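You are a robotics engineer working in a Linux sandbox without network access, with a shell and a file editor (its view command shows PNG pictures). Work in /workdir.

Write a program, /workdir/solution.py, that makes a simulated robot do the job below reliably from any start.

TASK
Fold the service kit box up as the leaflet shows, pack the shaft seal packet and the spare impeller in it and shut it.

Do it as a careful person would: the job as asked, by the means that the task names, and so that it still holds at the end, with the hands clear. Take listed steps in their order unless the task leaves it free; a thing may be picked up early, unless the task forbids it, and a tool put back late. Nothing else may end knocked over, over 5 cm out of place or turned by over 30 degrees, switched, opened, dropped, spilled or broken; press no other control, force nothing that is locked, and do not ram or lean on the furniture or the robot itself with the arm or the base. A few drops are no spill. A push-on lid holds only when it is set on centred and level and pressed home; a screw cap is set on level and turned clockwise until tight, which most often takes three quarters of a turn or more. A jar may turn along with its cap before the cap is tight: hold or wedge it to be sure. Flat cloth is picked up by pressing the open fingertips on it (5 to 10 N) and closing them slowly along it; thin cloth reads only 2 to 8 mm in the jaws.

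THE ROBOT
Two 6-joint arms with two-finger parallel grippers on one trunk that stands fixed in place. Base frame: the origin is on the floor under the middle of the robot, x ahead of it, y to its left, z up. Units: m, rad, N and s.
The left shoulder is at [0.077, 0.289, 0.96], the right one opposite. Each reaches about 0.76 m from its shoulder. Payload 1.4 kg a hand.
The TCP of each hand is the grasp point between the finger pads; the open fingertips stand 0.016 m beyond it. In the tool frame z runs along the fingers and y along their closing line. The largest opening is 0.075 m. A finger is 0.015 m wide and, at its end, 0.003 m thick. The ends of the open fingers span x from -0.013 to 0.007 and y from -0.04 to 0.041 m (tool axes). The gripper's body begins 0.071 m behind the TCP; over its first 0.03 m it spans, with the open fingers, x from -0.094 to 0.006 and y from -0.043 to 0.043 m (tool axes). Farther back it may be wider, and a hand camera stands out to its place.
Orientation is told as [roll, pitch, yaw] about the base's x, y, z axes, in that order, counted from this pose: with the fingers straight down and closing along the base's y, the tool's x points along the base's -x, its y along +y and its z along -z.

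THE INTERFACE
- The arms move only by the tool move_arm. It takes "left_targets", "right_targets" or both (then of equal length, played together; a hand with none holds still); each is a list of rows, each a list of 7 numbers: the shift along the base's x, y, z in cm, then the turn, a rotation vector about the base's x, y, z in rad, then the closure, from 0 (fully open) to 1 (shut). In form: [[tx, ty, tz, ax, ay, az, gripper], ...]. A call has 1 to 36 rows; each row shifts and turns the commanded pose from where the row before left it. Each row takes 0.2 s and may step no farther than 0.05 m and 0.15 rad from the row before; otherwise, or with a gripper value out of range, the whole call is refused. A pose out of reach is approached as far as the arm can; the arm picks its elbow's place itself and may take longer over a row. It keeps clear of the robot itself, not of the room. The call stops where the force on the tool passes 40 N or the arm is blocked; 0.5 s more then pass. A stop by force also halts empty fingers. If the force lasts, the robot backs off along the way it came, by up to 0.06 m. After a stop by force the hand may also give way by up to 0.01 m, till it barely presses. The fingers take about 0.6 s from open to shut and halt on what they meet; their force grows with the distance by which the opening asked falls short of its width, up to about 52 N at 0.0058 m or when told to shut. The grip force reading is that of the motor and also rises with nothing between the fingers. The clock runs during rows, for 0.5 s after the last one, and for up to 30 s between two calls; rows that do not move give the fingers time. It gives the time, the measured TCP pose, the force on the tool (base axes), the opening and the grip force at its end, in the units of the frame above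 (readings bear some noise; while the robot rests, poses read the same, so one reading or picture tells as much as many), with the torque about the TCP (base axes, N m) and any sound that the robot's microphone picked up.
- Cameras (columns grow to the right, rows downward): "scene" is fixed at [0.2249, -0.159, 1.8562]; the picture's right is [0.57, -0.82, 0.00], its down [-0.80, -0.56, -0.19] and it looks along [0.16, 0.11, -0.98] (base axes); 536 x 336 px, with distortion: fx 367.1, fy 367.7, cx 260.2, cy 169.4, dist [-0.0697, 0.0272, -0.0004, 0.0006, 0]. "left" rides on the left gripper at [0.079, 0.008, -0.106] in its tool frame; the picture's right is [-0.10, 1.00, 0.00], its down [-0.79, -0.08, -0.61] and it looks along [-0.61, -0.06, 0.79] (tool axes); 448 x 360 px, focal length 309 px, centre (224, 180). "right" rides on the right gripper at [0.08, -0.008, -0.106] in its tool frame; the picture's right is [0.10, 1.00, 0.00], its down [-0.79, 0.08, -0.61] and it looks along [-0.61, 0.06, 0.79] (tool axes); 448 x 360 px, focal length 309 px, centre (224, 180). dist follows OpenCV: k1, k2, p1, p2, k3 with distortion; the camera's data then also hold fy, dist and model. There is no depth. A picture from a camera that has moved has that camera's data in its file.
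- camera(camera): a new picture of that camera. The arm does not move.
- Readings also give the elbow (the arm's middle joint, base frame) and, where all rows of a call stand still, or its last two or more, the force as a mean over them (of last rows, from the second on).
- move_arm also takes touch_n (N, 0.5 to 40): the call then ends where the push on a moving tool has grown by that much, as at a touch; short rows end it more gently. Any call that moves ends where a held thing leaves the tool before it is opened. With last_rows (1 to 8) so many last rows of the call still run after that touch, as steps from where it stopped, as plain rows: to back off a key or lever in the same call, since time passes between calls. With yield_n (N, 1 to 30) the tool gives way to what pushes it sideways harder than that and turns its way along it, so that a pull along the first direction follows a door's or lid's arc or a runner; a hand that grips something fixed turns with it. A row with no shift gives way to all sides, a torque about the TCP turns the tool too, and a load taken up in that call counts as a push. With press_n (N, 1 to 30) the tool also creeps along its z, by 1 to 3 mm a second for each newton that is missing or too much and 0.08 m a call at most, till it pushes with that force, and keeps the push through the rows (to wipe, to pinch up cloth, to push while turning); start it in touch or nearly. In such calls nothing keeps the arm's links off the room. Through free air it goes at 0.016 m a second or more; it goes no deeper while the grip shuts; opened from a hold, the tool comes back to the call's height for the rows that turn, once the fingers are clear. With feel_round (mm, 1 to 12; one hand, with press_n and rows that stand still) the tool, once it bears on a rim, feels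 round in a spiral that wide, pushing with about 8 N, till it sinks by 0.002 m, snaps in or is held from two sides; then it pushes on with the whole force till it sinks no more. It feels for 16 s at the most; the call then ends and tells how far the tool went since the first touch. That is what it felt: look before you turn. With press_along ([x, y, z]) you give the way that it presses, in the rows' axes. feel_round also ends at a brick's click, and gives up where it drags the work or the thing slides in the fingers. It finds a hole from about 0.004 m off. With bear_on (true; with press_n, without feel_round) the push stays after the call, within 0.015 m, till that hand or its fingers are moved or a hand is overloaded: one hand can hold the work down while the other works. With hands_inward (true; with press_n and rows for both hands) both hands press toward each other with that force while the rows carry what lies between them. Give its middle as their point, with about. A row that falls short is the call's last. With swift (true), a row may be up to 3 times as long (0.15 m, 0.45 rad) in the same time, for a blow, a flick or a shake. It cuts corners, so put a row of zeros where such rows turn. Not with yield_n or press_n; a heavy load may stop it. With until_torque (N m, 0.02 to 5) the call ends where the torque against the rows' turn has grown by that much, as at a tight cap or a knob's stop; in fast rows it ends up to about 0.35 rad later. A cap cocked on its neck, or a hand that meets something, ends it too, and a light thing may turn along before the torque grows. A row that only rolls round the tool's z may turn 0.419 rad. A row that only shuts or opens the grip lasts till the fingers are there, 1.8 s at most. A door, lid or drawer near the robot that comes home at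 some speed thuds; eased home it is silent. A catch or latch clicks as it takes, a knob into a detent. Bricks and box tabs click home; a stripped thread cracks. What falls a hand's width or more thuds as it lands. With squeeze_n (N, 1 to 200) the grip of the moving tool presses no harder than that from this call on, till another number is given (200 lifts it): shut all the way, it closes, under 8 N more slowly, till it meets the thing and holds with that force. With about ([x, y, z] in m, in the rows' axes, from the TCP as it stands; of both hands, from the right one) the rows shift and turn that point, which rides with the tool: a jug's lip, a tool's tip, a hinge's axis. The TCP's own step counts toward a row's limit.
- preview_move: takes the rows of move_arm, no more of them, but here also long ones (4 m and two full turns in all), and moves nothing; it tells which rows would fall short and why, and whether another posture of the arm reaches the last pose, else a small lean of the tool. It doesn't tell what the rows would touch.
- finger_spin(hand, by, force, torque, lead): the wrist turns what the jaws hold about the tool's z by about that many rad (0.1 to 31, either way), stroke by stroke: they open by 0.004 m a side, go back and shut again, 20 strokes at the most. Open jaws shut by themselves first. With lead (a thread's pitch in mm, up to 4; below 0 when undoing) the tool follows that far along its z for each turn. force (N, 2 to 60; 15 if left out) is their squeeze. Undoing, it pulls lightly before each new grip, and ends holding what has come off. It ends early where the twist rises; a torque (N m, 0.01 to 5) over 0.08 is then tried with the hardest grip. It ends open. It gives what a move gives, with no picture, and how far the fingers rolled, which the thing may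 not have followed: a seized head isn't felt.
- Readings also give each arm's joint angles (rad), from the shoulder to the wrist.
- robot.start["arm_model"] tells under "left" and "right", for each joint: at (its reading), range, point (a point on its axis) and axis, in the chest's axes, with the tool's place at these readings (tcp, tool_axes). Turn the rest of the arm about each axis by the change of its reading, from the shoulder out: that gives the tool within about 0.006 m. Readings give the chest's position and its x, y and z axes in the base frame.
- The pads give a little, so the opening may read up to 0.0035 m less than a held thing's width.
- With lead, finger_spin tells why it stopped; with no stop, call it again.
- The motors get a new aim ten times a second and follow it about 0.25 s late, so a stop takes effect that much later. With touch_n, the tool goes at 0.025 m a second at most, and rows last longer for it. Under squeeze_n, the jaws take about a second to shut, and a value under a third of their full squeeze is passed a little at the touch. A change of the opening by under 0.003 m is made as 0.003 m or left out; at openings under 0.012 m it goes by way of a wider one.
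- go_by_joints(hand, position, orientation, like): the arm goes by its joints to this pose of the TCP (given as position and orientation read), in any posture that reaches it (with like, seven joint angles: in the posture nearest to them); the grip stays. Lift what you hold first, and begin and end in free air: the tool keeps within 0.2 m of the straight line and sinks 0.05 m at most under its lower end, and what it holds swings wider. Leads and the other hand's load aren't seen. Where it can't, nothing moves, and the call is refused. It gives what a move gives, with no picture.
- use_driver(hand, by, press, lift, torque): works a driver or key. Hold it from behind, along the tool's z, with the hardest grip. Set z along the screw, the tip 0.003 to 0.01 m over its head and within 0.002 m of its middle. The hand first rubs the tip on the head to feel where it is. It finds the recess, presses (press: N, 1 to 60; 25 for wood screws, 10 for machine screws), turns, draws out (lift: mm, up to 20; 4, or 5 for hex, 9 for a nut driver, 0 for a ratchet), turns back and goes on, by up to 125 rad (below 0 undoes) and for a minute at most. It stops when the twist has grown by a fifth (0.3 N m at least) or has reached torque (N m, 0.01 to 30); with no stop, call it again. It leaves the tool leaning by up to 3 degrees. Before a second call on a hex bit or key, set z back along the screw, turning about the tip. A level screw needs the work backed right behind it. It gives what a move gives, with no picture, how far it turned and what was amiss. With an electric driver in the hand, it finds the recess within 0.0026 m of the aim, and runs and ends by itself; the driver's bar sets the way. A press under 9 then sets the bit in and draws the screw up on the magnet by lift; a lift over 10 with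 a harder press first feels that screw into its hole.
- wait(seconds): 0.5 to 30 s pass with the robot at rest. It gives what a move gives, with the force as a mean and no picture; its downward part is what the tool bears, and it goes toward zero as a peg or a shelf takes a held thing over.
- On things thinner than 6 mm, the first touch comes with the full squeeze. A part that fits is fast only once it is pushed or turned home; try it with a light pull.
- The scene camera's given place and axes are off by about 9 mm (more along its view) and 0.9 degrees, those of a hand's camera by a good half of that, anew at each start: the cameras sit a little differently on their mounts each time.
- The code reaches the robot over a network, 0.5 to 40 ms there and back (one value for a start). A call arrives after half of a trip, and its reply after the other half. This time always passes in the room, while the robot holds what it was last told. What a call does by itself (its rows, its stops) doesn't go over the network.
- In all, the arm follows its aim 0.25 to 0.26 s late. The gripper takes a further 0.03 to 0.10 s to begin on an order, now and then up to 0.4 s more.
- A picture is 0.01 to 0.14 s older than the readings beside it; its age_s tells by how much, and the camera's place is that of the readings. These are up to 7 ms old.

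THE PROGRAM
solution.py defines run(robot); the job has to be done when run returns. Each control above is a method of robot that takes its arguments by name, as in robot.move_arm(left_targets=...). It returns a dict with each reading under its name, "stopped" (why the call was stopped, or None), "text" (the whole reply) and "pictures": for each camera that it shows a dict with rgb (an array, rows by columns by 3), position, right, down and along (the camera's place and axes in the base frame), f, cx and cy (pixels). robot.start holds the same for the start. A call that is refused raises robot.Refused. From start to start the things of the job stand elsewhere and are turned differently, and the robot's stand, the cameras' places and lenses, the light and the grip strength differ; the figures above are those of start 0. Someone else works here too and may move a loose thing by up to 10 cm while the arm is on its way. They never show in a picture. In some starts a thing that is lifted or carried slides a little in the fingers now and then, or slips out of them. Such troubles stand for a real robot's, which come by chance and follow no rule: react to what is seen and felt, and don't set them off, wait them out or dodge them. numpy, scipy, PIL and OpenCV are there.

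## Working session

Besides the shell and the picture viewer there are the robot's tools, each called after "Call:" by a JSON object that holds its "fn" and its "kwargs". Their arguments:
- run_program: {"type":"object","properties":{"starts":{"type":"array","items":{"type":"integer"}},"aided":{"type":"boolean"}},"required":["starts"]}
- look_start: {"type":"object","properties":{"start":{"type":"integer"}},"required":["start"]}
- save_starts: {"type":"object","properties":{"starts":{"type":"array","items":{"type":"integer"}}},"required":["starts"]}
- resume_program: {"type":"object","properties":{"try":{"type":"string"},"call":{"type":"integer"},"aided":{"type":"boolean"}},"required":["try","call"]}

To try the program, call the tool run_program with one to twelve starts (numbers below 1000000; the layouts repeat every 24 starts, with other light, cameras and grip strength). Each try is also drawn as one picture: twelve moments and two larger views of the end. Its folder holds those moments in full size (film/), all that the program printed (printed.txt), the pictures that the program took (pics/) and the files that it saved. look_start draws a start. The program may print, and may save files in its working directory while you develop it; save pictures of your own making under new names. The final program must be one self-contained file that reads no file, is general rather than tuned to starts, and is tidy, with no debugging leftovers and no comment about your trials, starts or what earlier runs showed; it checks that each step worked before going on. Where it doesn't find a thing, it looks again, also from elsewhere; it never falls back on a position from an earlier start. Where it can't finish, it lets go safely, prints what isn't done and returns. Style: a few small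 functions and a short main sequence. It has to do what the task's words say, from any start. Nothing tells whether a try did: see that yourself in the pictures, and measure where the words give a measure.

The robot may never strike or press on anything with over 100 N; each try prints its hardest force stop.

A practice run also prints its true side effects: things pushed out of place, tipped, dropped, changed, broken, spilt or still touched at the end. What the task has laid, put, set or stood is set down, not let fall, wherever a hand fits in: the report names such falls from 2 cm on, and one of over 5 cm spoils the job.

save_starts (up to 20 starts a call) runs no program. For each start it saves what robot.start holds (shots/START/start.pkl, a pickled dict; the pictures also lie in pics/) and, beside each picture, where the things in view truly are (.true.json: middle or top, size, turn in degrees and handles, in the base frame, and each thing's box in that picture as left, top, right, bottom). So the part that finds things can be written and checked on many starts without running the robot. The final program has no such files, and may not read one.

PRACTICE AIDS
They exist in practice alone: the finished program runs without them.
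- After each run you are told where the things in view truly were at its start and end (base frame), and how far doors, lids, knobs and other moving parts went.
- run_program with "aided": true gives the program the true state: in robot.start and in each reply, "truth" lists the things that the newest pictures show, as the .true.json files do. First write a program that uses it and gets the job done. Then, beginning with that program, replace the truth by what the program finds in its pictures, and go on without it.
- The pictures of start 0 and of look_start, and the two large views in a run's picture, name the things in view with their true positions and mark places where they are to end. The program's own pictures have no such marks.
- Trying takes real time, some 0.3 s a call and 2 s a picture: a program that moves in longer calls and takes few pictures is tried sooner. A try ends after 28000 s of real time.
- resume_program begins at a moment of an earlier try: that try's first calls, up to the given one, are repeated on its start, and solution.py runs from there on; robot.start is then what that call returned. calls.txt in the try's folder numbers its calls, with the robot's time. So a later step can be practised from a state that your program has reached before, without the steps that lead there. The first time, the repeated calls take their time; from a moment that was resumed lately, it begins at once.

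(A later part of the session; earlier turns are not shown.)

```bash
cd /workdir/dev; wc -l p*.py | grep -v _; cat p3.py
```

```text
   540 p1.py
   155 p1b.py
   273 p2.py
   714 p3.py
   302 p4.py
   194 p5.py
   252 p6.py
    73 plan.py
 15383 total
from p2 import *
from collections import namedtuple
from itertools import product
from scipy.spatial.distance import cdist
HOLD = 18
MOST_GIVE = 118.0
SHUT = 1.0

# ---------------------------------------------------------------- choosing postures

READY = {"left": vec(245, 420, 930), "right": vec(300, -330, 930)}


def rate(rig, name, tips, axes, force, opening=OPEN):
    """How well an arm follows each path (1 is comfortable, below 0 impossible), and where its balls pass.

    The robot's own guards watch the commanded posture, which a press leads far beyond the true one: both count.
    """
    shoulder = rig.arms[name].shoulder
    joints, margin = rig.joints_for(name, tips, axes)
    tcp, R, joint_axes, points = chain(shoulder, joints)
    lever = np.cross(joint_axes, (tcp + R @ TIP)[..., None, :] - points)
    lag = np.sum(lever * (force @ rig.axes.T)[..., None, :], -1) / STIFFNESS
    lag /= np.maximum(np.linalg.norm(np.sum(lever * lag[..., None], -2), axis=-1, keepdims=True) / MOST_GIVE, 1)
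    margin = np.min([margin, 0.03 + np.minimum(joints + lag - JOINT_LOW, JOINT_HIGH - joints - lag).min(-1),
                     5 * (0.25 - np.abs(lag).max(-1))], 0)
    joints = np.concatenate([joints, joints + lag], -2)
    balls = balls_of(shoulder, joints, np.tile(np.broadcast_to(opening, len(force)), 2)[:, None, None])
    camera = balls[..., :margin.shape[-1], 6, 2].min(-1) - TABLE - 45
    worst = np.min([margin.min(-1) / 0.15, rig.room(balls).min(-1) / 20, camera / 20], 0)
    return np.minimum(worst, 1) - 0.1 * np.abs(joints[..., 5]).max(-1), balls


def clearance(points, tips, axes, opening):
    """Distance from a hand in each pose to the nearest of the points."""
    local = np.einsum("...ki,...ij->...kj", points - tips[..., None, :], axes)
    x, y, back = local[..., 0], np.abs(local[..., 1]) - opening / 2, -local[..., 2]
    fingers = np.max([-back, x - 7, (-x - 6 - 1.1 * back) / 1.5, -x - 96, (y - 3 - 0.5 * back) / 1.1, y - 58], 0)
    return np.minimum(fingers, np.linalg.norm(local + TIP - BALLS[6], axis=-1) - 35).min(-1)


def postures(leans, step):
    """Tool axes with the fingers leaning in all directions and the camera on all sides, and their lean."""
    choices = list(product(leans, range(0, 360, step), range(0, 360, step)))
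    return np.array([leaning(toward, lean) @ upright(side) for lean, toward, side in choices]), np.array(choices)[:, 0]


def level_postures(leans, step):
    """Tool axes with both fingertips at one height, and their lean."""
    choices = list(product(leans, range(0, 360, step)))
    return np.array([leaning(side, lean) @ upright(side) for lean, side in choices]), np.abs(choices)[:, 0]


def panel_frame(rig, name, **angles):
    """Rotation and shift of a panel in the box frame, with some creases set to other angles."""
    values = [angles.get(n, rig.belief.angle(n)) for n in NAMES]
    rotations, shifts = fold_up(np.zeros(3), 0, values)[:2]
    return (rotations, shifts) if name is None else (rotations[NAMES.index(name)], shifts[NAMES.index(name)])


def raised_card(rig, *states, skip=None):
    """Outline points of the card that stand above the table, now and in the states to come."""
    points, kept = [], np.array(NAMES)[EDGE_PANEL] != skip
    for angles in ({},) + states:
        rotations, shifts = panel_frame(rig, None, **angles)
        points.append((np.einsum("nij,nj->ni", rotations[EDGE_PANEL], EDGE_POINT) + shifts[EDGE_PANEL])[kept][::3])
    points = np.concatenate(points)
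    return np.r_[points[points[:, 2] > 12], [-1000 * Z]]


# ways for one hand to keep the box still: fingertip places, tool axes, costs, the downward force, and the jaws' opening
Holds = namedtuple("Holds", "tips axes cost press opening")


def pins(rig, places, *states, opening=OPEN):
    """The fingertips press the card down: apart, they keep it from turning too; shut, they need less room."""
    axes, lean = level_postures(range(-36, 37, 12), 15) if opening == OPEN else postures((10, 22, 34), 30)
    tips, axes, lean = np.repeat(places, len(axes), 0), np.tile(axes, (len(places), 1, 1)), np.tile(lean, len(places))
    room = clearance(raised_card(rig, *states), tips, axes, opening)
    return Holds(tips + 6 * np.abs(axes[:, 2, :1]) * Z, axes, lean / 150 + np.maximum(1.5 - room / 6, 0), HOLD, opening)


def grips(rig, panels=("side+", "side-"), press=0, *states):
    """The jaws take a raised side wall or wing from above."""
    tips, axes, cost = [], [], []
    for panel in panels:
        card, flap = raised_card(rig, *states, skip=panel), FLAPS[panel]
        for slide, side, lean in product(np.linspace(-1.2, 1.2, 6) * flap.slides[-1], (90, 270), range(-30, 41, 10)):
            tips.append(flap.crease + slide * Y + (flap.length - 27) * Z)
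            axes.append(leaning(side, -lean) @ upright(side))
            cost.append(abs(lean) / 150 + max(2 - clearance(card, tips[-1], axes[-1], 50) / 5, 0))
    return Holds(np.array(tips), np.array(axes), np.array(cost), press, 0)


def hold_cost(rig, holds):
    """The holds' own costs, and those of pressing where the table does not back the card."""
    spread = holds.opening / 2 * holds.axes[:, :, 1]
    return holds.cost + holds.press / 300 * (rig.overhang(holds.tips + spread) + rig.overhang(holds.tips - spread))


def best_of(scores, places, count):
    """The highest scores in each neighbourhood of places."""
    group = np.unique(np.round(places / 20), axis=0, return_inverse=True)[1].ravel()
    order = np.argsort(-scores)
    return np.concatenate([order[group[order] == g][:count] for g in range(group.max() + 1)])


def gaps(postures, path):
    """For each posture of one arm, the least distance from it to the other arm along a path."""
    distance = cdist(postures.reshape(-1, 3), path.reshape(-1, 3)).reshape(len(postures), len(RADII), -1, len(RADII))
    return (distance.min(2) - RADII - RADII[:, None]).min((1, 2))


def share_out(rig, tips, axes, force, opening, cost, holds):
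    """Pick the working hand and one of its paths, and the other hand's hold."""
    best, brace = (-np.inf,), force[1] * [-0.5, -0.5, 0]
    for name in HANDS:
        work, a = rate(rig, name, tips, axes, force, opening)
        hold, b = rate(rig, other(name), holds.tips[:, None] + [0 * Z, 70 * Z, 0 * Z], np.stack([holds.axes] * 3, 1),
                       np.array([-holds.press * Z, 0 * Z, brace - holds.press * Z]), vec(holds.opening, OPEN, holds.opening))
        work, hold = work - cost, hold - rig.vary(hold_cost(rig, holds))
        shortlist = best_of(hold, holds.tips, 30)
        for i in sorted(best_of(work, tips[:, 1], 20), key=lambda i: -work[i]):
            twist = np.abs(np.cross(tips[i] - holds.tips[shortlist, None], force)[..., 2]).max(-1) * (holds.opening > 0)
            total = work[i] + hold[shortlist] - np.maximum(twist - 75 - 3 * holds.opening, 0) / 200
            j, total = shortlist[total > best[0]], total[total > best[0]]
            if len(j):
                true, led = np.split(a[i], 2)
                gap = np.min([gaps(b[j, 0], true), gaps(b[j, 3], led), gaps(b[j, 5], led[1]) + 8], 0)
                total += np.interp(gap - 4 * min(rig.retries, 4), (-100, 23, 40), (-12.6, -0.3, 0))
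                k = total.argmax()
                best = max(best, (total[k], name, i, j[k]))
    print("share", round(best[0], 2), end=" ")
    return best[1:]


# ---------------------------------------------------------------- holding and moving the box

def lift_off(rig, name):
    """Let go and raise the hand."""
    arm = rig.arms[name]
    if arm.width == 0:
        rig.to(name, force=0 * Z)
        rig.jaws(name, min(arm.opening + 30, OPEN))
        rig.play(may_slip=True)
    rig.to(name, force=0 * Z)
    arm.point = TIP
    p = rig.at(name, commanded=True)[0]
    rig.to(name, p + max(np.clip(150 - p[2], 0, 30), 90 - p[2]) * Z, speed=100)


def withdraw(rig, *names):
    """Take the hands to their own sides."""
    for name in names:
        if np.linalg.norm(rig.arms[name].pose()[0] - READY[name]) > 25:
            lift_off(rig, name)
            rig.travel(name, rig.local(READY[name]), rig.axes.T @ leaning(0, 15) @ upright(180), width=OPEN)
            rig.play(may_slip=True)
        if name in rig.adrift:
            rig.resync(name)


def hover(rig, name, tip, axes, width=OPEN):
    rig.arms[name].point = TIP
    rig.travel(name, tip, axes, width)
    rig.stay(name)
    rig.play()


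def peer(rig, place, distance, sides, hands=HANDS):
    """Hover near a place, with a camera on one of its sides and turned toward it. Returns the hand."""
    choices = list(product(sides, (0, 12, 24)))
    tips = np.array([place + distance * heading(side) for side, _ in choices])
    axes = np.array([leaning(side, -lean) @ upright(side) for side, lean in choices])
    scores = []
    for name in hands:
        score, balls = rate(rig, name, tips[:, None], axes[:, None], np.zeros((1, 3)))
        gap = gaps(balls[:, 0], rig.arms[other(name)].balls())
        scores.append(score + np.minimum(gap / 10 - 3, 0) - np.array(choices)[:, 1] / 100)
    hand, i = np.unravel_index(rig.vary(np.array(scores)).argmax(), np.shape(scores))
    print("peer", hands[hand], round(scores[hand][i], 2), np.array(choices[i]))
    hover(rig, hands[hand], tips[i], axes[i])
    return hands[hand]


def approach(rig, name, tip, axes):
    """Hover at a place in the box frame and see exactly where the box is, from elsewhere if need be."""
    origin, inward = rig.origin, (rig.local(rig.arms[name].shoulder) - tip) * [1, 1, 0]
    for view in range(3):
        if view < 2:
            hover(rig, name, tip + view * (70 * Z + max(1 - 440 / np.linalg.norm(inward), 0) * inward), axes)
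        else:
            peer(rig, vec(0, 30, 170), 60, range(0, 360, 30), (name,))
        if rig.look(name) > 0.55:
            break
    else:
        raise Stuck("the box's outline is not to be seen")
    if np.linalg.norm(rig.origin - origin) > 35:
        raise Stuck("the box is not where it was")
    if view:
        hover(rig, name, tip, axes)


def take_hold(rig, name, holds, j):
    place = holds.tips[j]
    approach(rig, name, place + 80 * Z, holds.axes[j])
    if holds.opening == 0:
        rig.to(name, place + 45 * Z, width=50, speed=100)
        rig.to(name, place)
        rig.play()
        if not nip(rig, name, 25):
            raise Stuck("a wall was missed")
    else:
        rig.jaws(name, holds.opening)
        rig.to(name, place + 14 * Z, speed=100)
        rig.to(name, place, speed=25)
    rig.to(name, force=-min(holds.press, MOST_GIVE / rig.arms[name].give(Z)) * Z)
    rig.play()
    rig.debug("hold", name)


def find_box_again(rig):
    belief = rig.belief
    place, yaw, agrees = rig.overview("scene").find_box(belief.origin, belief.x[3] + np.arange(-40, 41, 2), belief.angles, 160)
    print("again", place, yaw, round(agrees, 2))
    if agrees > 0.7 and np.linalg.norm((vec(*place[:2], yaw) - belief.pose) / POSE_SCALE) > 2:
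        belief.place_box(place, yaw)
        rig.use_box_frame()
    belief.loosen(6, 2)


def way_to(rig, pose):
    """The shift in the box frame and the turn that lead to a pose."""
    return rig.local(vec(*pose[:2], rig.origin[2])), pose[2] - rig.belief.x[3]


def slide_box(rig, pose, holds):
    """Take the box by a wall and slide it over the table to a pose, or as far toward it as one hand can go."""
    stages, best = [(0, 70), (0, 0), (0.5, 0), (1, 0), (1, 70)], (-np.inf,)
    for share, name in product((1, 0.7, 0.5, 0.3), HANDS):
        shift, twist = (share * part for part in way_to(rig, pose))
        tips = np.stack([holds.tips @ turn(Z, u * twist).T + u * shift + up * Z for u, up in stages], 1)
        axes = np.stack([turn(Z, u * twist) @ holds.axes for u, _ in stages], 1)
        score = rate(rig, name, tips, axes, np.zeros((5, 3)))[0] - rig.vary(holds.cost) + share / 2
        if score.max() > best[0]:
            best = score.max(), name, score.argmax(), shift, twist, tips
    _, name, j, shift, twist, tips = best
    print("slide", name, round(best[0], 2), holds.tips[j], shift, round(twist))
    take_hold(rig, name, holds, j)
    p0, R0 = rig.at(name)
    count = int(max(np.linalg.norm(tips[j, 3] - tips[j, 1]) / 10, abs(twist) / 3)) + 1
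    for u in np.arange(1, count + 1) / count:
        T = turn(Z, u * twist)
        rig.to(name, T @ holds.tips[j] + u * shift + 2 * Z, T @ holds.axes[j])
    rig.stay(name)
    rig.play()
    rig.debug("slid", name)
    p1, R1 = rig.at(name)
    turned = logm(R1 @ R0.T)[2] / DEG
    rig.belief.x[:2] += (rig.axes @ (p1 - turn(Z, turned) @ p0))[:2]
    rig.belief.x[3] += turned
    rig.belief.loosen(8, 4)
    rig.use_box_frame()
    lift_off(rig, name)
    rig.to(name, rig.at(name, commanded=True)[0] + 25 * Z, width=OPEN)
    rig.stay(name, 3)
    rig.play()
    rig.look(name)
    withdraw(rig, name)


DRAG_PLACES = np.array([[x, y, CARD] for x in (-60, 0, 60) for y in (-160, -105, -50, 0, 50, 105, 160, 240)]
                       + [[x, y, CARD] for x in (-112, 112) for y in (-50, 0, 50)])


def drag_blank(rig, pose, press=9):
    """Slide and turn the flat blank under the fingertips of both hands."""
    shift, twist = way_to(rig, pose)

    def moved(places, u):
        return places @ turn(Z, u * twist).T + u * shift

    stages = [(0, 70), (0, 0), (0.5, 0), (1, 0), (1, 70)]
    axes, lean = postures((5, 15, 25), 45)
    tips = np.stack([moved(DRAG_PLACES, u) + up * Z for u, up in stages], 1)
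    force = np.array([-press * Z * (up == 0) for _, up in stages])
    scores, balls, picks = [], [], []
    for name in HANDS:
        score, passed = rate(rig, name, np.repeat(tips[:, None], len(axes), 1),
                             np.broadcast_to(axes[:, None], (len(tips), len(axes), 5, 3, 3)), force, 0)
        picks.append((score - lean / 100).argmax(1))
        scores.append(rig.vary((score - lean / 100).max(1)) - rig.overhang(tips).max(1) / 8)
        balls.append(passed[np.arange(len(tips)), picks[-1]])
    gap = (np.linalg.norm(balls[0][:, None, :, :, None] - balls[1][:, :, None], axis=-1) - RADII - RADII[:, None]).min((2, 3, 4))
    total = (scores[0][:, None] + scores[1] + np.minimum(gap / 12 - 3, 0)
             + np.minimum(cdist(DRAG_PLACES, DRAG_PLACES) / 300, 1))
    pair = np.unravel_index(total.argmax(), total.shape)
    print("drag", total[pair], DRAG_PLACES[list(pair)].ravel(), gap[pair])
    places = dict(zip(HANDS, DRAG_PLACES[list(pair)]))
    for name, i, pick in zip(HANDS, pair, picks):
        approach(rig, name, places[name] + 70 * Z, axes[pick[i]])
    for name, place in places.items():
        rig.to(name, place + 14 * Z, width=1)
        rig.to(name, place, speed=25)
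        rig.to(name, force=-press * Z)
    rig.play()
    before = np.array([rig.at(name)[0] for name in HANDS])
    count = int(max(np.linalg.norm(moved(p, 1) - p) for p in before) / 10) + 1
< truncated lines 319-410 >
...for name, s in zip(routes, stations):
            rig.arms[name].point = s.point
            rig.to(name, s.place, s.axes, s.force + more[name], s.opening, speed=40)
            rig.stay(name)
        rig.play(may_slip=True)
        for name, s in zip(routes, stations):
            error = (s.place - rig.at(name)[0]) * (k > 0)
            error -= max(error @ s.edgeward, 0) * s.edgeward
            more[name] += error / vec(11, 11, 8) if s.normal is None else error @ s.normal * s.normal / 10
            more[name] *= min(1, 3 / max(np.linalg.norm(more[name]), 1e-6))
            rig.debug(f"swept {s.place} {more[name]}", name)
    rig.stay(name, rows_held)
    rig.play()
    rig.debug("held", name)


def slack_start(stations):
    return [stations[0]._replace(force=0 * Z)] + stations[1:]


def back_off(rig, name, stations):
    for s in stations[::-1]:
        rig.arms[name].point = s.point
        rig.to(name, s.place, s.axes, 0 * Z, s.opening)


def set_after(held):
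    """The angle to which a crease springs back."""
    return 0.635 * held - 6


def jaws_across(out, side, lean, tilt):
    """Tool axes with the jaws closing across a crease; the fingers lean along it and tilt toward the free edge."""
    along = np.cross(out, Z)
    return turn(along, tilt) @ turn(out, lean) @ upright(bearing(along) + side)


def finger(out, axes, opening):
    """The fingertip that lies farther along `out`, in the tool frame."""
    return TIP + np.sign(out @ axes[:, 1]) * opening / 2 * Y


# a point on its crease, the direction to its free edge, its length, the force that bends it there, places along it,
# and the angle at which it rests
Flap = namedtuple("Flap", "crease out length bend slides rest", defaults=[0])
FLAPS = {"flap": Flap(FLAP * Y, Y, 44.7, 4.2, (-35, 0, 35)), "front": Flap(-END * Y, -Y, 109.2, 2.3, (-12, 0, 12))}
for _m, _tag in ((1, "+"), (-1, "-")):
    FLAPS["side" + _tag] = Flap(_m * SIDE * X, _m * X, 53.5, 3.7, (-40, -20, 0, 20, 40))
    FLAPS["wing" + _tag] = Flap(_m * WING * X + 215 * Y, _m * X, 45.5, 4.2, (-20, -8, 4))
EDGE_PUSH, CARRIED = 8.3, 0.72


def hook_choices(flap):
    """Places along the crease, sides for the camera, leans and tilts, with their costs."""
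    choices = list(product(flap.slides, (0, 180), range(-24, 25, 6), (-8, -18, -28)))
    return choices, [(lean / 35) ** 2 + abs(slide) / 300 + tilt / 100 for slide, _, lean, tilt in choices]


def hook_route(flap, angles, slide, side, lean, tilt):
    """The outer finger at the flat flap's edge, and then behind the flap at each of the angles."""
    crease, out, length, bend, _, rest = flap
    crease = crease + slide * np.abs(np.cross(out, Z)) + 6 * abs(np.sin(lean * DEG)) * Z
    axes = jaws_across(out, side, lean, -7)
    stations = [Station(crease + length * out, axes, OPEN, finger(out, axes, OPEN), -out, -3 * Z - EDGE_PUSH * out)]
    for angle in angles:
        now, opening = np.interp(angle, (70, 125), (-7, tilt)), np.interp(angle, (60, 100), (OPEN, 26))
        T, axes = turn(np.cross(out, Z), angle), jaws_across(out, side, lean, now)
        overlap = np.interp(angle, (35, 55, 85, 100, 135), (11, 8, 13, 13, 9))
        place = T @ (length * out - CARD / 2 * Z - overlap * turn(np.cross(out, Z), max(90 - angle + now, 0)) @ out)
        place[2] = max(2, place[2] + CARD / 2)
        push = bend * np.clip((angle - rest) / (0.575 * rest + 10), 0, 1)
        stations.append(Station(crease + place, axes, opening, finger(out, axes, opening), T @ Z if angle < 50 else None,
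                                push * T @ (Z - np.interp(angle, (35, 70), (1, 0)) * out), (angle > 70) * T @ out))
    return stations


def lift_edge(rig, name, flap, edge, axes, effort):
    """Press a finger's pad against a flat flap's edge and carry the edge up by friction.

    Returns how far from the crease the finger ends: one that has slipped over the edge is much nearer.
    """
    holder, out = other(name), flap.out
    held, press = rig.arms[holder].force @ rig.axes, effort * min(EDGE_PUSH, 3.2 * flap.bend)
    rig.to(name, edge + 9 * out + 16 * Z, axes, speed=100)
    rig.stay(name)
    rig.to(name, edge + 9 * out, speed=25)
    rig.to(name, force=-4 * Z)
    rig.to(name, edge, force=-4 * Z - 6 * out, speed=15)
    rig.to(holder, force=held + 2 * out)
    rig.stay(name, 2)
    rig.play()
    rig.debug("at edge", name)
    crease = rig.at(name)[0] * [1, 1, 0] + edge[2] * Z - flap.length * out
    rig.to(name, force=-2 * Z - press * out)
    rig.to(holder, force=held + (press - 4.5) * out)
    for angle in np.r_[0:18:2, 18:40:3]:
        T = turn(np.cross(out, Z), angle)
        rig.to(name, crease + flap.length * T @ out, force=T @ (flap.bend * min(0.08 + angle / 16.5, 1) * Z - press * out))
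    rig.stay(name, 2)
    rig.play()
    along, short = (rig.at(name)[0] - crease) @ T @ np.stack([out, -Z], 1)
    rig.debug(f"lifted {along:.0f} {short:.0f}", name)
    if along > CARRIED * flap.length:
        if short > 10:
            rig.to(name, force=rig.arms[name].force @ rig.axes + min((short - 5) / 9, 1.3) * T @ Z)
            rig.play()
        rig.call("wait", seconds=2.5)
        rig.debug("dwelt", name)
    rig.to(name, force=np.zeros(3))
    rig.to(holder, force=held)
    rig.to(name, crease + (flap.length + 12) * out + 38 * Z)
    return along


def lift_flap(rig, name, flap, choice):
    """Raise a flap's edge far enough for a finger to get behind it, and put the finger there."""
    edge, = hook_route(flap, (), *choice)
    rig.arms[name].point = edge.point
    if flap.rest > 8:
        rig.to(name, edge.place + 12 * flap.out + 75 * Z)
    else:
        _, side, lean, _ = choice
        for tilt, share, effort in ((-7, 0, 1.04), (-4, 0, 1.11), (-8, 1, 1.11), (-5, 1, 1.16), (-10, 0, 1.2)):
            axes = jaws_across(flap.out, side, lean - 6 * share * np.sign(lean), tilt)
            along = lift_edge(rig, name, flap, edge.place, axes, effort)
            if along > min(CARRIED * flap.length, flap.length - 26):
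                break
        if along <= CARRIED * flap.length:
            raise Stuck("a flap could not be lifted")
    rig.to(name, edge.place + 12 * flap.out + 2 * Z, edge.axes)
    rig.play()
    rig.debug("released", name)


def bear_down(rig, name, station, depth):
    """Press ever harder till the finger has sunk by the given depth, and hold it there."""
    way = unit(station.force / np.linalg.norm(station.force) - Z)
    rig.to(name, force=8 * way)
    rig.stay(name, 3)
    rig.play()
    start, force, sunk = rig.at(name)[0], 8, 0
    for _ in range(25):
        force = np.clip(force + np.clip((depth - sunk) / 4, -1, 1.5), 8, 20)
        rig.to(name, start + sunk * unit(station.force), force=force * way)
        rig.stay(name)
        rig.play()
        sunk = (rig.at(name)[0] - start) @ unit(station.force)
        rig.debug(f"bear {force:.1f} {sunk:.1f}", name)
        if sunk > depth - 1:
            break
    rig.to(name, force=(force - 3) * way)
    rig.stay(name, 15)
    rig.play()
    rig.debug("held", name)


def fold_flap(rig, panel, holds, over, least):
    """Lift a flap's edge, hook the finger behind it, carry it past upright and hold it till the crease has set."""
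    children = [child for child in NAMES if PANELS[child][0] == panel]
    if rig.retries:
        for child in children:
            rig.belief.expect(child, rig.belief.angle(child), 18)
        if review(rig, panel) > least + 2:
            return
    flap = FLAPS[panel]._replace(rest=max(rig.belief.angle(panel), 0))
    choices, cost = hook_choices(flap)
    name, choice = team_up(rig, choices, lambda *c: hook_route(flap, (60, min(100, over), over), *c), cost, holds)
    lift_flap(rig, name, flap, choice)
    for child in children:
        rig.belief.expect(child, -28 if "ear" in child else 24, 10)
    if panel.startswith(("side", "wing")):
        stations = hook_route(flap, np.linspace(15, 138, 13), *choice)[1:]
        sweep(rig, {name: slack_start(stations)}, 0)
        bear_down(rig, name, stations[-1], (10.5 if "side" in panel else 5) + 4 * (flap.rest > 70))
    else:
        flap = flap._replace(length=min(flap.length, 97))
        stations = hook_route(flap, np.arange(over, 10, -11)[::-1], *choice)[1:]
        sweep(rig, {name: slack_start(stations)})
    back_off(rig, name, stations[5:])
    inspect(rig, name, panel, set_after(over), least)


BASE_PLACES = np.array([[x, y, CARD] for x in range(-40, 41, 20) for y in range(-60, 61, 20)])
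LID_PLACES = np.array([[x, y, CARD] for x in range(-60, 61, 20) for y in (165, 185, 205, 220, 235)])
WING_HOLDS = np.array([[x, y, CARD] for x in (10, -10, -30) for y in (197, 215, 233)])


def nip(rig, name, squeeze=20):
    """Shut the jaws and tell whether they hold a single sheet of card."""
    rig.jaws(name, 0)
    rig.play(squeeze_n=squeeze)
    rig.debug("nipped", name)
    return 1 < rig.arms[name].opening < 4.5


def fold_ear(rig, m, n, holds):
    """Take an ear by its upper edge, swing it in past square and hold it till its crease has set."""
    wall, panel = "side" + "+-"[m < 0], ("front" if n < 0 else "back") + " ear" + "+-"[m < 0]

    def route(side, lean, early, count=5):
        # with the camera ahead, a leaning finger has to keep its back off the side wall
        stations, spot = [], vec(126, EAR + 37, CARD / 2) + max(lean, 0) * (side == 0) * vec(0.2, 0.35, 0)
        for k, angle in enumerate(np.linspace(rig.belief.angle(panel) + early, 148, count)):
            R, t = panel_frame(rig, panel, **{panel: angle, wall: min(rig.belief.angle(wall), 88)})
            toward = bearing(n * R[:, 1])
            stations.append(Station(R @ (spot * [m, n, 1]) + t, leaning(toward, lean) @ upright(toward + side),
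                                    0 if k else 60, TIP, None, 0 * Z))
        return stations

    if rig.retries and review(rig, panel) > 85:
        return
    choices = [choice for choice in product((0, 180), range(-24, 25, 6), (8, 22)) if choice[0] or choice[1] <= 12]
    name, choice = team_up(rig, choices, route, [(lean / 40) ** 2 + early / 200 for _, lean, early in choices], holds)
    first, *stations = route(*choice, 18)
    rig.to(name, first.place + 25 * Z, first.axes, width=66)
    rig.to(name, first.place)
    rig.play()
    if not nip(rig, name):
        raise Stuck("the " + panel + " was missed")
    for s in stations:
        rig.to(name, s.place, s.axes, 0.7 * Z)
    sweep(rig, {name: [stations[-1]._replace(force=0.7 * Z)] * 3}, 30)
    back_off(rig, name, stations[11:])
    inspect(rig, name, panel, set_after(148), 82)


FRONT_HOLDS = np.array([[x, y, CARD] for x in (-25, 0, 25) for y in (15, 30, 45, 55)])
# the angles of the front wall, its top and its inner wall; how far along that one finger pushes; how hard ahead and down
STAND_UP = [(22, 0, 0, 48, 0, 0), (28, 0, 0, 22, 0.2, 0), (36, 0, 0, 0, 1, 0), (48, 0, 0, -14, 2.2, -0.3),
            (62, 0, 0, -21, 3.4, 0), (77, 0, 0, -22, 4, 0.5), (90, 0, 0, -22, 4.2, 1)]
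LAY_OVER = [(40, 10, 0, 38, 0, 0), (52, 10, 0, 32, 0, 0), (64, 12, 0, 28, 0.6, 0), (76, 15, 0, 26, 1.4, 0),
            (88, 20, 2, 26, 2.2, 0.5), (90, 32, 5, 26, 2.6, 2), (90, 46, 7, 26, 2.6, 3), (90, 60, 8, 26, 2.6, 4),
            (90, 74, 9, 26, 2.6, 4)]
# the same, and how far the other finger stands off the upright wall
ROLL_IN = [(90, 78, 9, 26, 2.5, 3, 13), (90, 80, 9, 26, 4.5, 3, 6), (90, 82, 9, 26, 5.5, 3, 0), (90, 84, 9, 26, 5.5, 3, 0),
           (90, 88, 10, 26, 5, 4.5, 0), (90, 90, 14, 28, 4, 5.5, 0), (90, 90, 22, 30, 3, 6, 0), (90, 90, 32, 32, 2, 6, 0),
           (90, 90, 42, 35, 1, 5.5, 0), (90, 90, 50, 39, 0, 5, 0), (90, 90, 57, 43, 0, 4, 0), (90, 90, 62, 46, 0, 3, 0)]


def click_tabs(rig, name):
    """Pinch the rolled wall flat, wring the eased jaws down it till its tabs click, and press its top level."""
    arm = rig.arms[name]
    for squeeze in (15, 35, 45, 55):
        if arm.opening > 10:
            rig.jaws(name, 0)
            rig.stay(name, 5)
            rig.play(may_slip=True, squeeze_n=squeeze)
            rig.debug("pinched", name)
    if arm.opening > 10:
        raise Stuck("the inner wall does not go down")
    arm.point, arm.aim, flat = TIP, arm.joints, arm.opening
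    wall, axes = rig.at(name)[0] * [1, 1, 0], rig.at(name)[1]

    def pinch(width):
        rig.to(name, force=0 * Z)
        rig.jaws(name, 13)
        rig.to(name, wall + 16 * Z, axes, force=2 * Z)
        rig.play(may_slip=True, squeeze_n=200)
        rig.jaws(name, width)
        rig.stay(name, 4)
        rig.play(may_slip=True)
        rig.debug("eased", name)

    for ease in (0.8, 1.1, 0.6, 0.8, 1.4, 0.4):
        if rig.clicks < 2:
            pinch(flat + ease)
            rig.to(name, force=-15 * Z)
            for twist in (7, -7, 7, 0):
                rig.to(name, R=turn(Y, twist) @ axes)
            rig.play(may_slip=True)
            rig.debug("slid", name)
            pinch(flat - 1)
    rig.to(name, force=0 * Z)
    rig.jaws(name, 26)
    rig.play(may_slip=True, squeeze_n=30)
    rig.to(name, wall + 72 * Z)
    rig.jaws(name, 2)
    rig.to(name, wall + 57 * Z + Y, speed=25)
    rig.to(name, force=-16 * Z)
    rig.stay(name, 15)
    rig.play()
    rig.debug("topped", name)
    if rig.clicks < 2:
        raise Stuck("the tabs did not click")


def on_inner_wall(rig, slide, side, lean, front, top, inner, radius, ahead, down, clear=np.inf):
    """The back of one finger on the inner wall, with the other finger before the front wall."""
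    R, t = panel_frame(rig, "inner", front=front, top=top, inner=inner)
    place, normal = R @ vec(slide, -136.5 - radius, 0) + t, R[:, 2]
    axes = jaws_across(-Y, side, lean, np.interp(top + inner, (90, 140), (-20, 0)))
    opening = np.clip(place[1] + END + 6 + clear, 0, 60)
    back = np.array([[0, 0, 0], [0, 3, 0], [0, 7.5, -13]]) * [1, np.sign(axes[1, 1]), 1] @ axes.T
    return Station(place - (back @ normal).max() * normal, axes, opening, finger(Y, axes, opening), None, vec(0, ahead, -down))


def roll_front(rig, holds):
    """Push the front wall upright, roll its inner wall over the ears and squeeze the two together till the tabs click."""
    def route(slide, side, lean, steps=(STAND_UP[0], STAND_UP[-1], LAY_OVER[4], ROLL_IN[4], ROLL_IN[-1])):
        return [on_inner_wall(rig, slide, side, lean, *step) for step in steps]

    choices = list(product((-15, 0, 15), (0, 180), range(-24, 25, 6)))
    name, choice = team_up(rig, choices, route, [(lean / 35) ** 2 + abs(slide) / 300 for slide, _, lean in choices], holds)
    rig.jaws(name, 60)
    rig.to(other(name), force=rig.arms[other(name)].force @ rig.axes - 2 * Y)
    sweep(rig, {name: route(*choice, STAND_UP)}, 12)
    back_off(rig, name, route(*choice, STAND_UP[1:]))
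    sweep(rig, {name: route(*choice, LAY_OVER)}, 0, 0)
    sweep(rig, {name: route(*choice, ROLL_IN)}, 2)
    for panel in ("top", "inner"):
        rig.belief.expect(panel, 90, 20)
    rig.belief.expect("front", 90, 5)
    click_tabs(rig, name)
    withdraw(rig, name, other(name))
```

```bash
cd /workdir/dev; sed -n 316,416p p3.py; diff p3_129.py p3.py
```

```text
    after = np.array([rig.at(name)[0] for name in HANDS])
    rig.debug(f"dragged {(after - moved(before, 1)).ravel()}")
    for name in HANDS:
        rig.to(name, force=-press * Z)
        rig.to(name, force=np.zeros(3))
        rig.to(name, rig.at(name, commanded=True)[0] + 70 * Z, speed=100)
        rig.to(name, width=OPEN)
        rig.stay(name, 4)
    rig.play()
    turned = bearing((after[0] - after[1]) @ turn(Z, bearing(before[0] - before[1])))
    rig.belief.place_box(rig.origin + rig.axes @ (after - before @ turn(Z, turned).T).mean(0), rig.belief.x[3] + turned)
    for name in HANDS:
        rig.look(name)
    withdraw(rig, *HANDS)


# ---------------------------------------------------------------- folding

# where a point of the hand is to be, the tool axes, the jaws' opening, that point, the way it pushes, its force,
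# and the way in which it would slip off the card
Station = namedtuple("Station", "place axes opening point normal force edgeward", defaults=[0 * Z])


def team_up(rig, choices, route, cost, holds):
    """Hold the box with one hand and bring the other over the start of the best route. Returns hand and choice."""
    def above(station):
        return station._replace(place=station.place * [1, 1, 0] + max(80, station.place[2] + 40) * Z, opening=OPEN, force=0 * Z)

    routes = [[above(r[0]), *r, above(r[-2])] for r in (route(*choice) for choice in choices)]
    tips = np.array([[s.place + s.axes @ (TIP - s.point) for s in r] for r in routes])
    axes = np.array([[s.axes for s in r] for r in routes])
    name, i, j = share_out(rig, tips, axes, np.array([s.force for s in routes[0]]),
                           np.array([s.opening for s in routes[0]]), rig.vary(cost), holds)
    print(name, choices[i], "hold", holds.tips[j], holds.axes[j, :, 2] * 10, holds.axes[j, :, 0] * 10)
    take_hold(rig, other(name), holds, j)
    rig.belief.loosen(2, 1.5)
    approach(rig, name, tips[i, 0], axes[i, 0])
    rig.vantage = tips[i, -1], axes[i, -1]
    return name, choices[i]


def measure(rig, name, panel):
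    """Read a crease's angle in this hand's picture."""
    picture = rig.picture(name)
    rig.belief.loosen(3, 1)
    rig.belief.expect(panel, rig.overview(name, picture).find_angle(rig.belief, panel), 6)
    print("coarse", rig.belief.angle(panel), end=" ")
    rig.look(name, picture)
    print("measure", panel, round(rig.belief.angle(panel)))


def inspect(rig, name, panel, expected, least):
    """Check a crease from above the finished work, and withdraw both hands."""
    rig.belief.expect(panel, expected, 6)
    lift_off(rig, name)
    hover(rig, name, *rig.vantage)
    measure(rig, name, panel)
    withdraw(rig, name, other(name))
    if rig.belief.angle(panel) < least:
        raise Stuck(f"the {panel} does not stay folded")


def review(rig, panel):
    """Look along a crease and return its angle."""
    R, t = panel_frame(rig, panel)
    _, _, axis, outline = PANELS[panel]
    middle, axis = R @ vec(*np.mean(outline, 0), 0) + t, R @ axis
    above = middle * [1, 1, 0] + 140 * Z
    if abs(axis[2]) > 0.7:
        name = peer(rig, above, 0, range(0, 360, 30))
    else:
        name = peer(rig, above, 125, bearing(axis) + vec(-15, 0, 15, 165, 180, 195))
    measure(rig, name, panel)
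    withdraw(rig, name, other(name))
    return rig.belief.angle(panel)


def sweep(rig, routes, rows_held=15, repeats=2):
    """Lead each hand through its stations.

    A soft arm only keeps to its path if it is led by the card's resistance, so that push is corrected on the way.
    """
    more = {name: np.zeros(3) for name in routes}
    for k, stations in enumerate(zip(*(route + route[-1:] * repeats for route in routes.values()))):
        for name, s in zip(routes, stations):
            rig.arms[name].point = s.point
            rig.to(name, s.place, s.axes, s.force + more[name], s.opening, speed=40)
            rig.stay(name)
        rig.play(may_slip=True)
        for name, s in zip(routes, stations):
            error = (s.place - rig.at(name)[0]) * (k > 0)
            error -= max(error @ s.edgeward, 0) * s.edgeward
            more[name] += error / vec(11, 11, 8) if s.normal is None else error @ s.normal * s.normal / 10
            more[name] *= min(1, 3 / max(np.linalg.norm(more[name]), 1e-6))
            rig.debug(f"swept {s.place} {more[name]}", name)
    rig.stay(name, rows_held)
    rig.play()
    rig.debug("held", name)


def slack_start(stations):
334,335c334,336
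< # where a point of the hand is to be, the tool axes, the jaws' opening, that point, the way it pushes, and its force
< Station = namedtuple("Station", "place axes opening point normal force")
---
> # where a point of the hand is to be, the tool axes, the jaws' opening, that point, the way it pushes, its force,
> # and the way in which it would slip off the card
> Station = namedtuple("Station", "place axes opening point normal force edgeward", defaults=[0 * Z])
405a407
>             error -= max(error @ s.edgeward, 0) * s.edgeward
470c472
<                                 push * T @ (Z - np.interp(angle, (35, 70), (1, 0)) * out)))
---
>                                 push * T @ (Z - np.interp(angle, (35, 70), (1, 0)) * out), (angle > 70) * T @ out))
```

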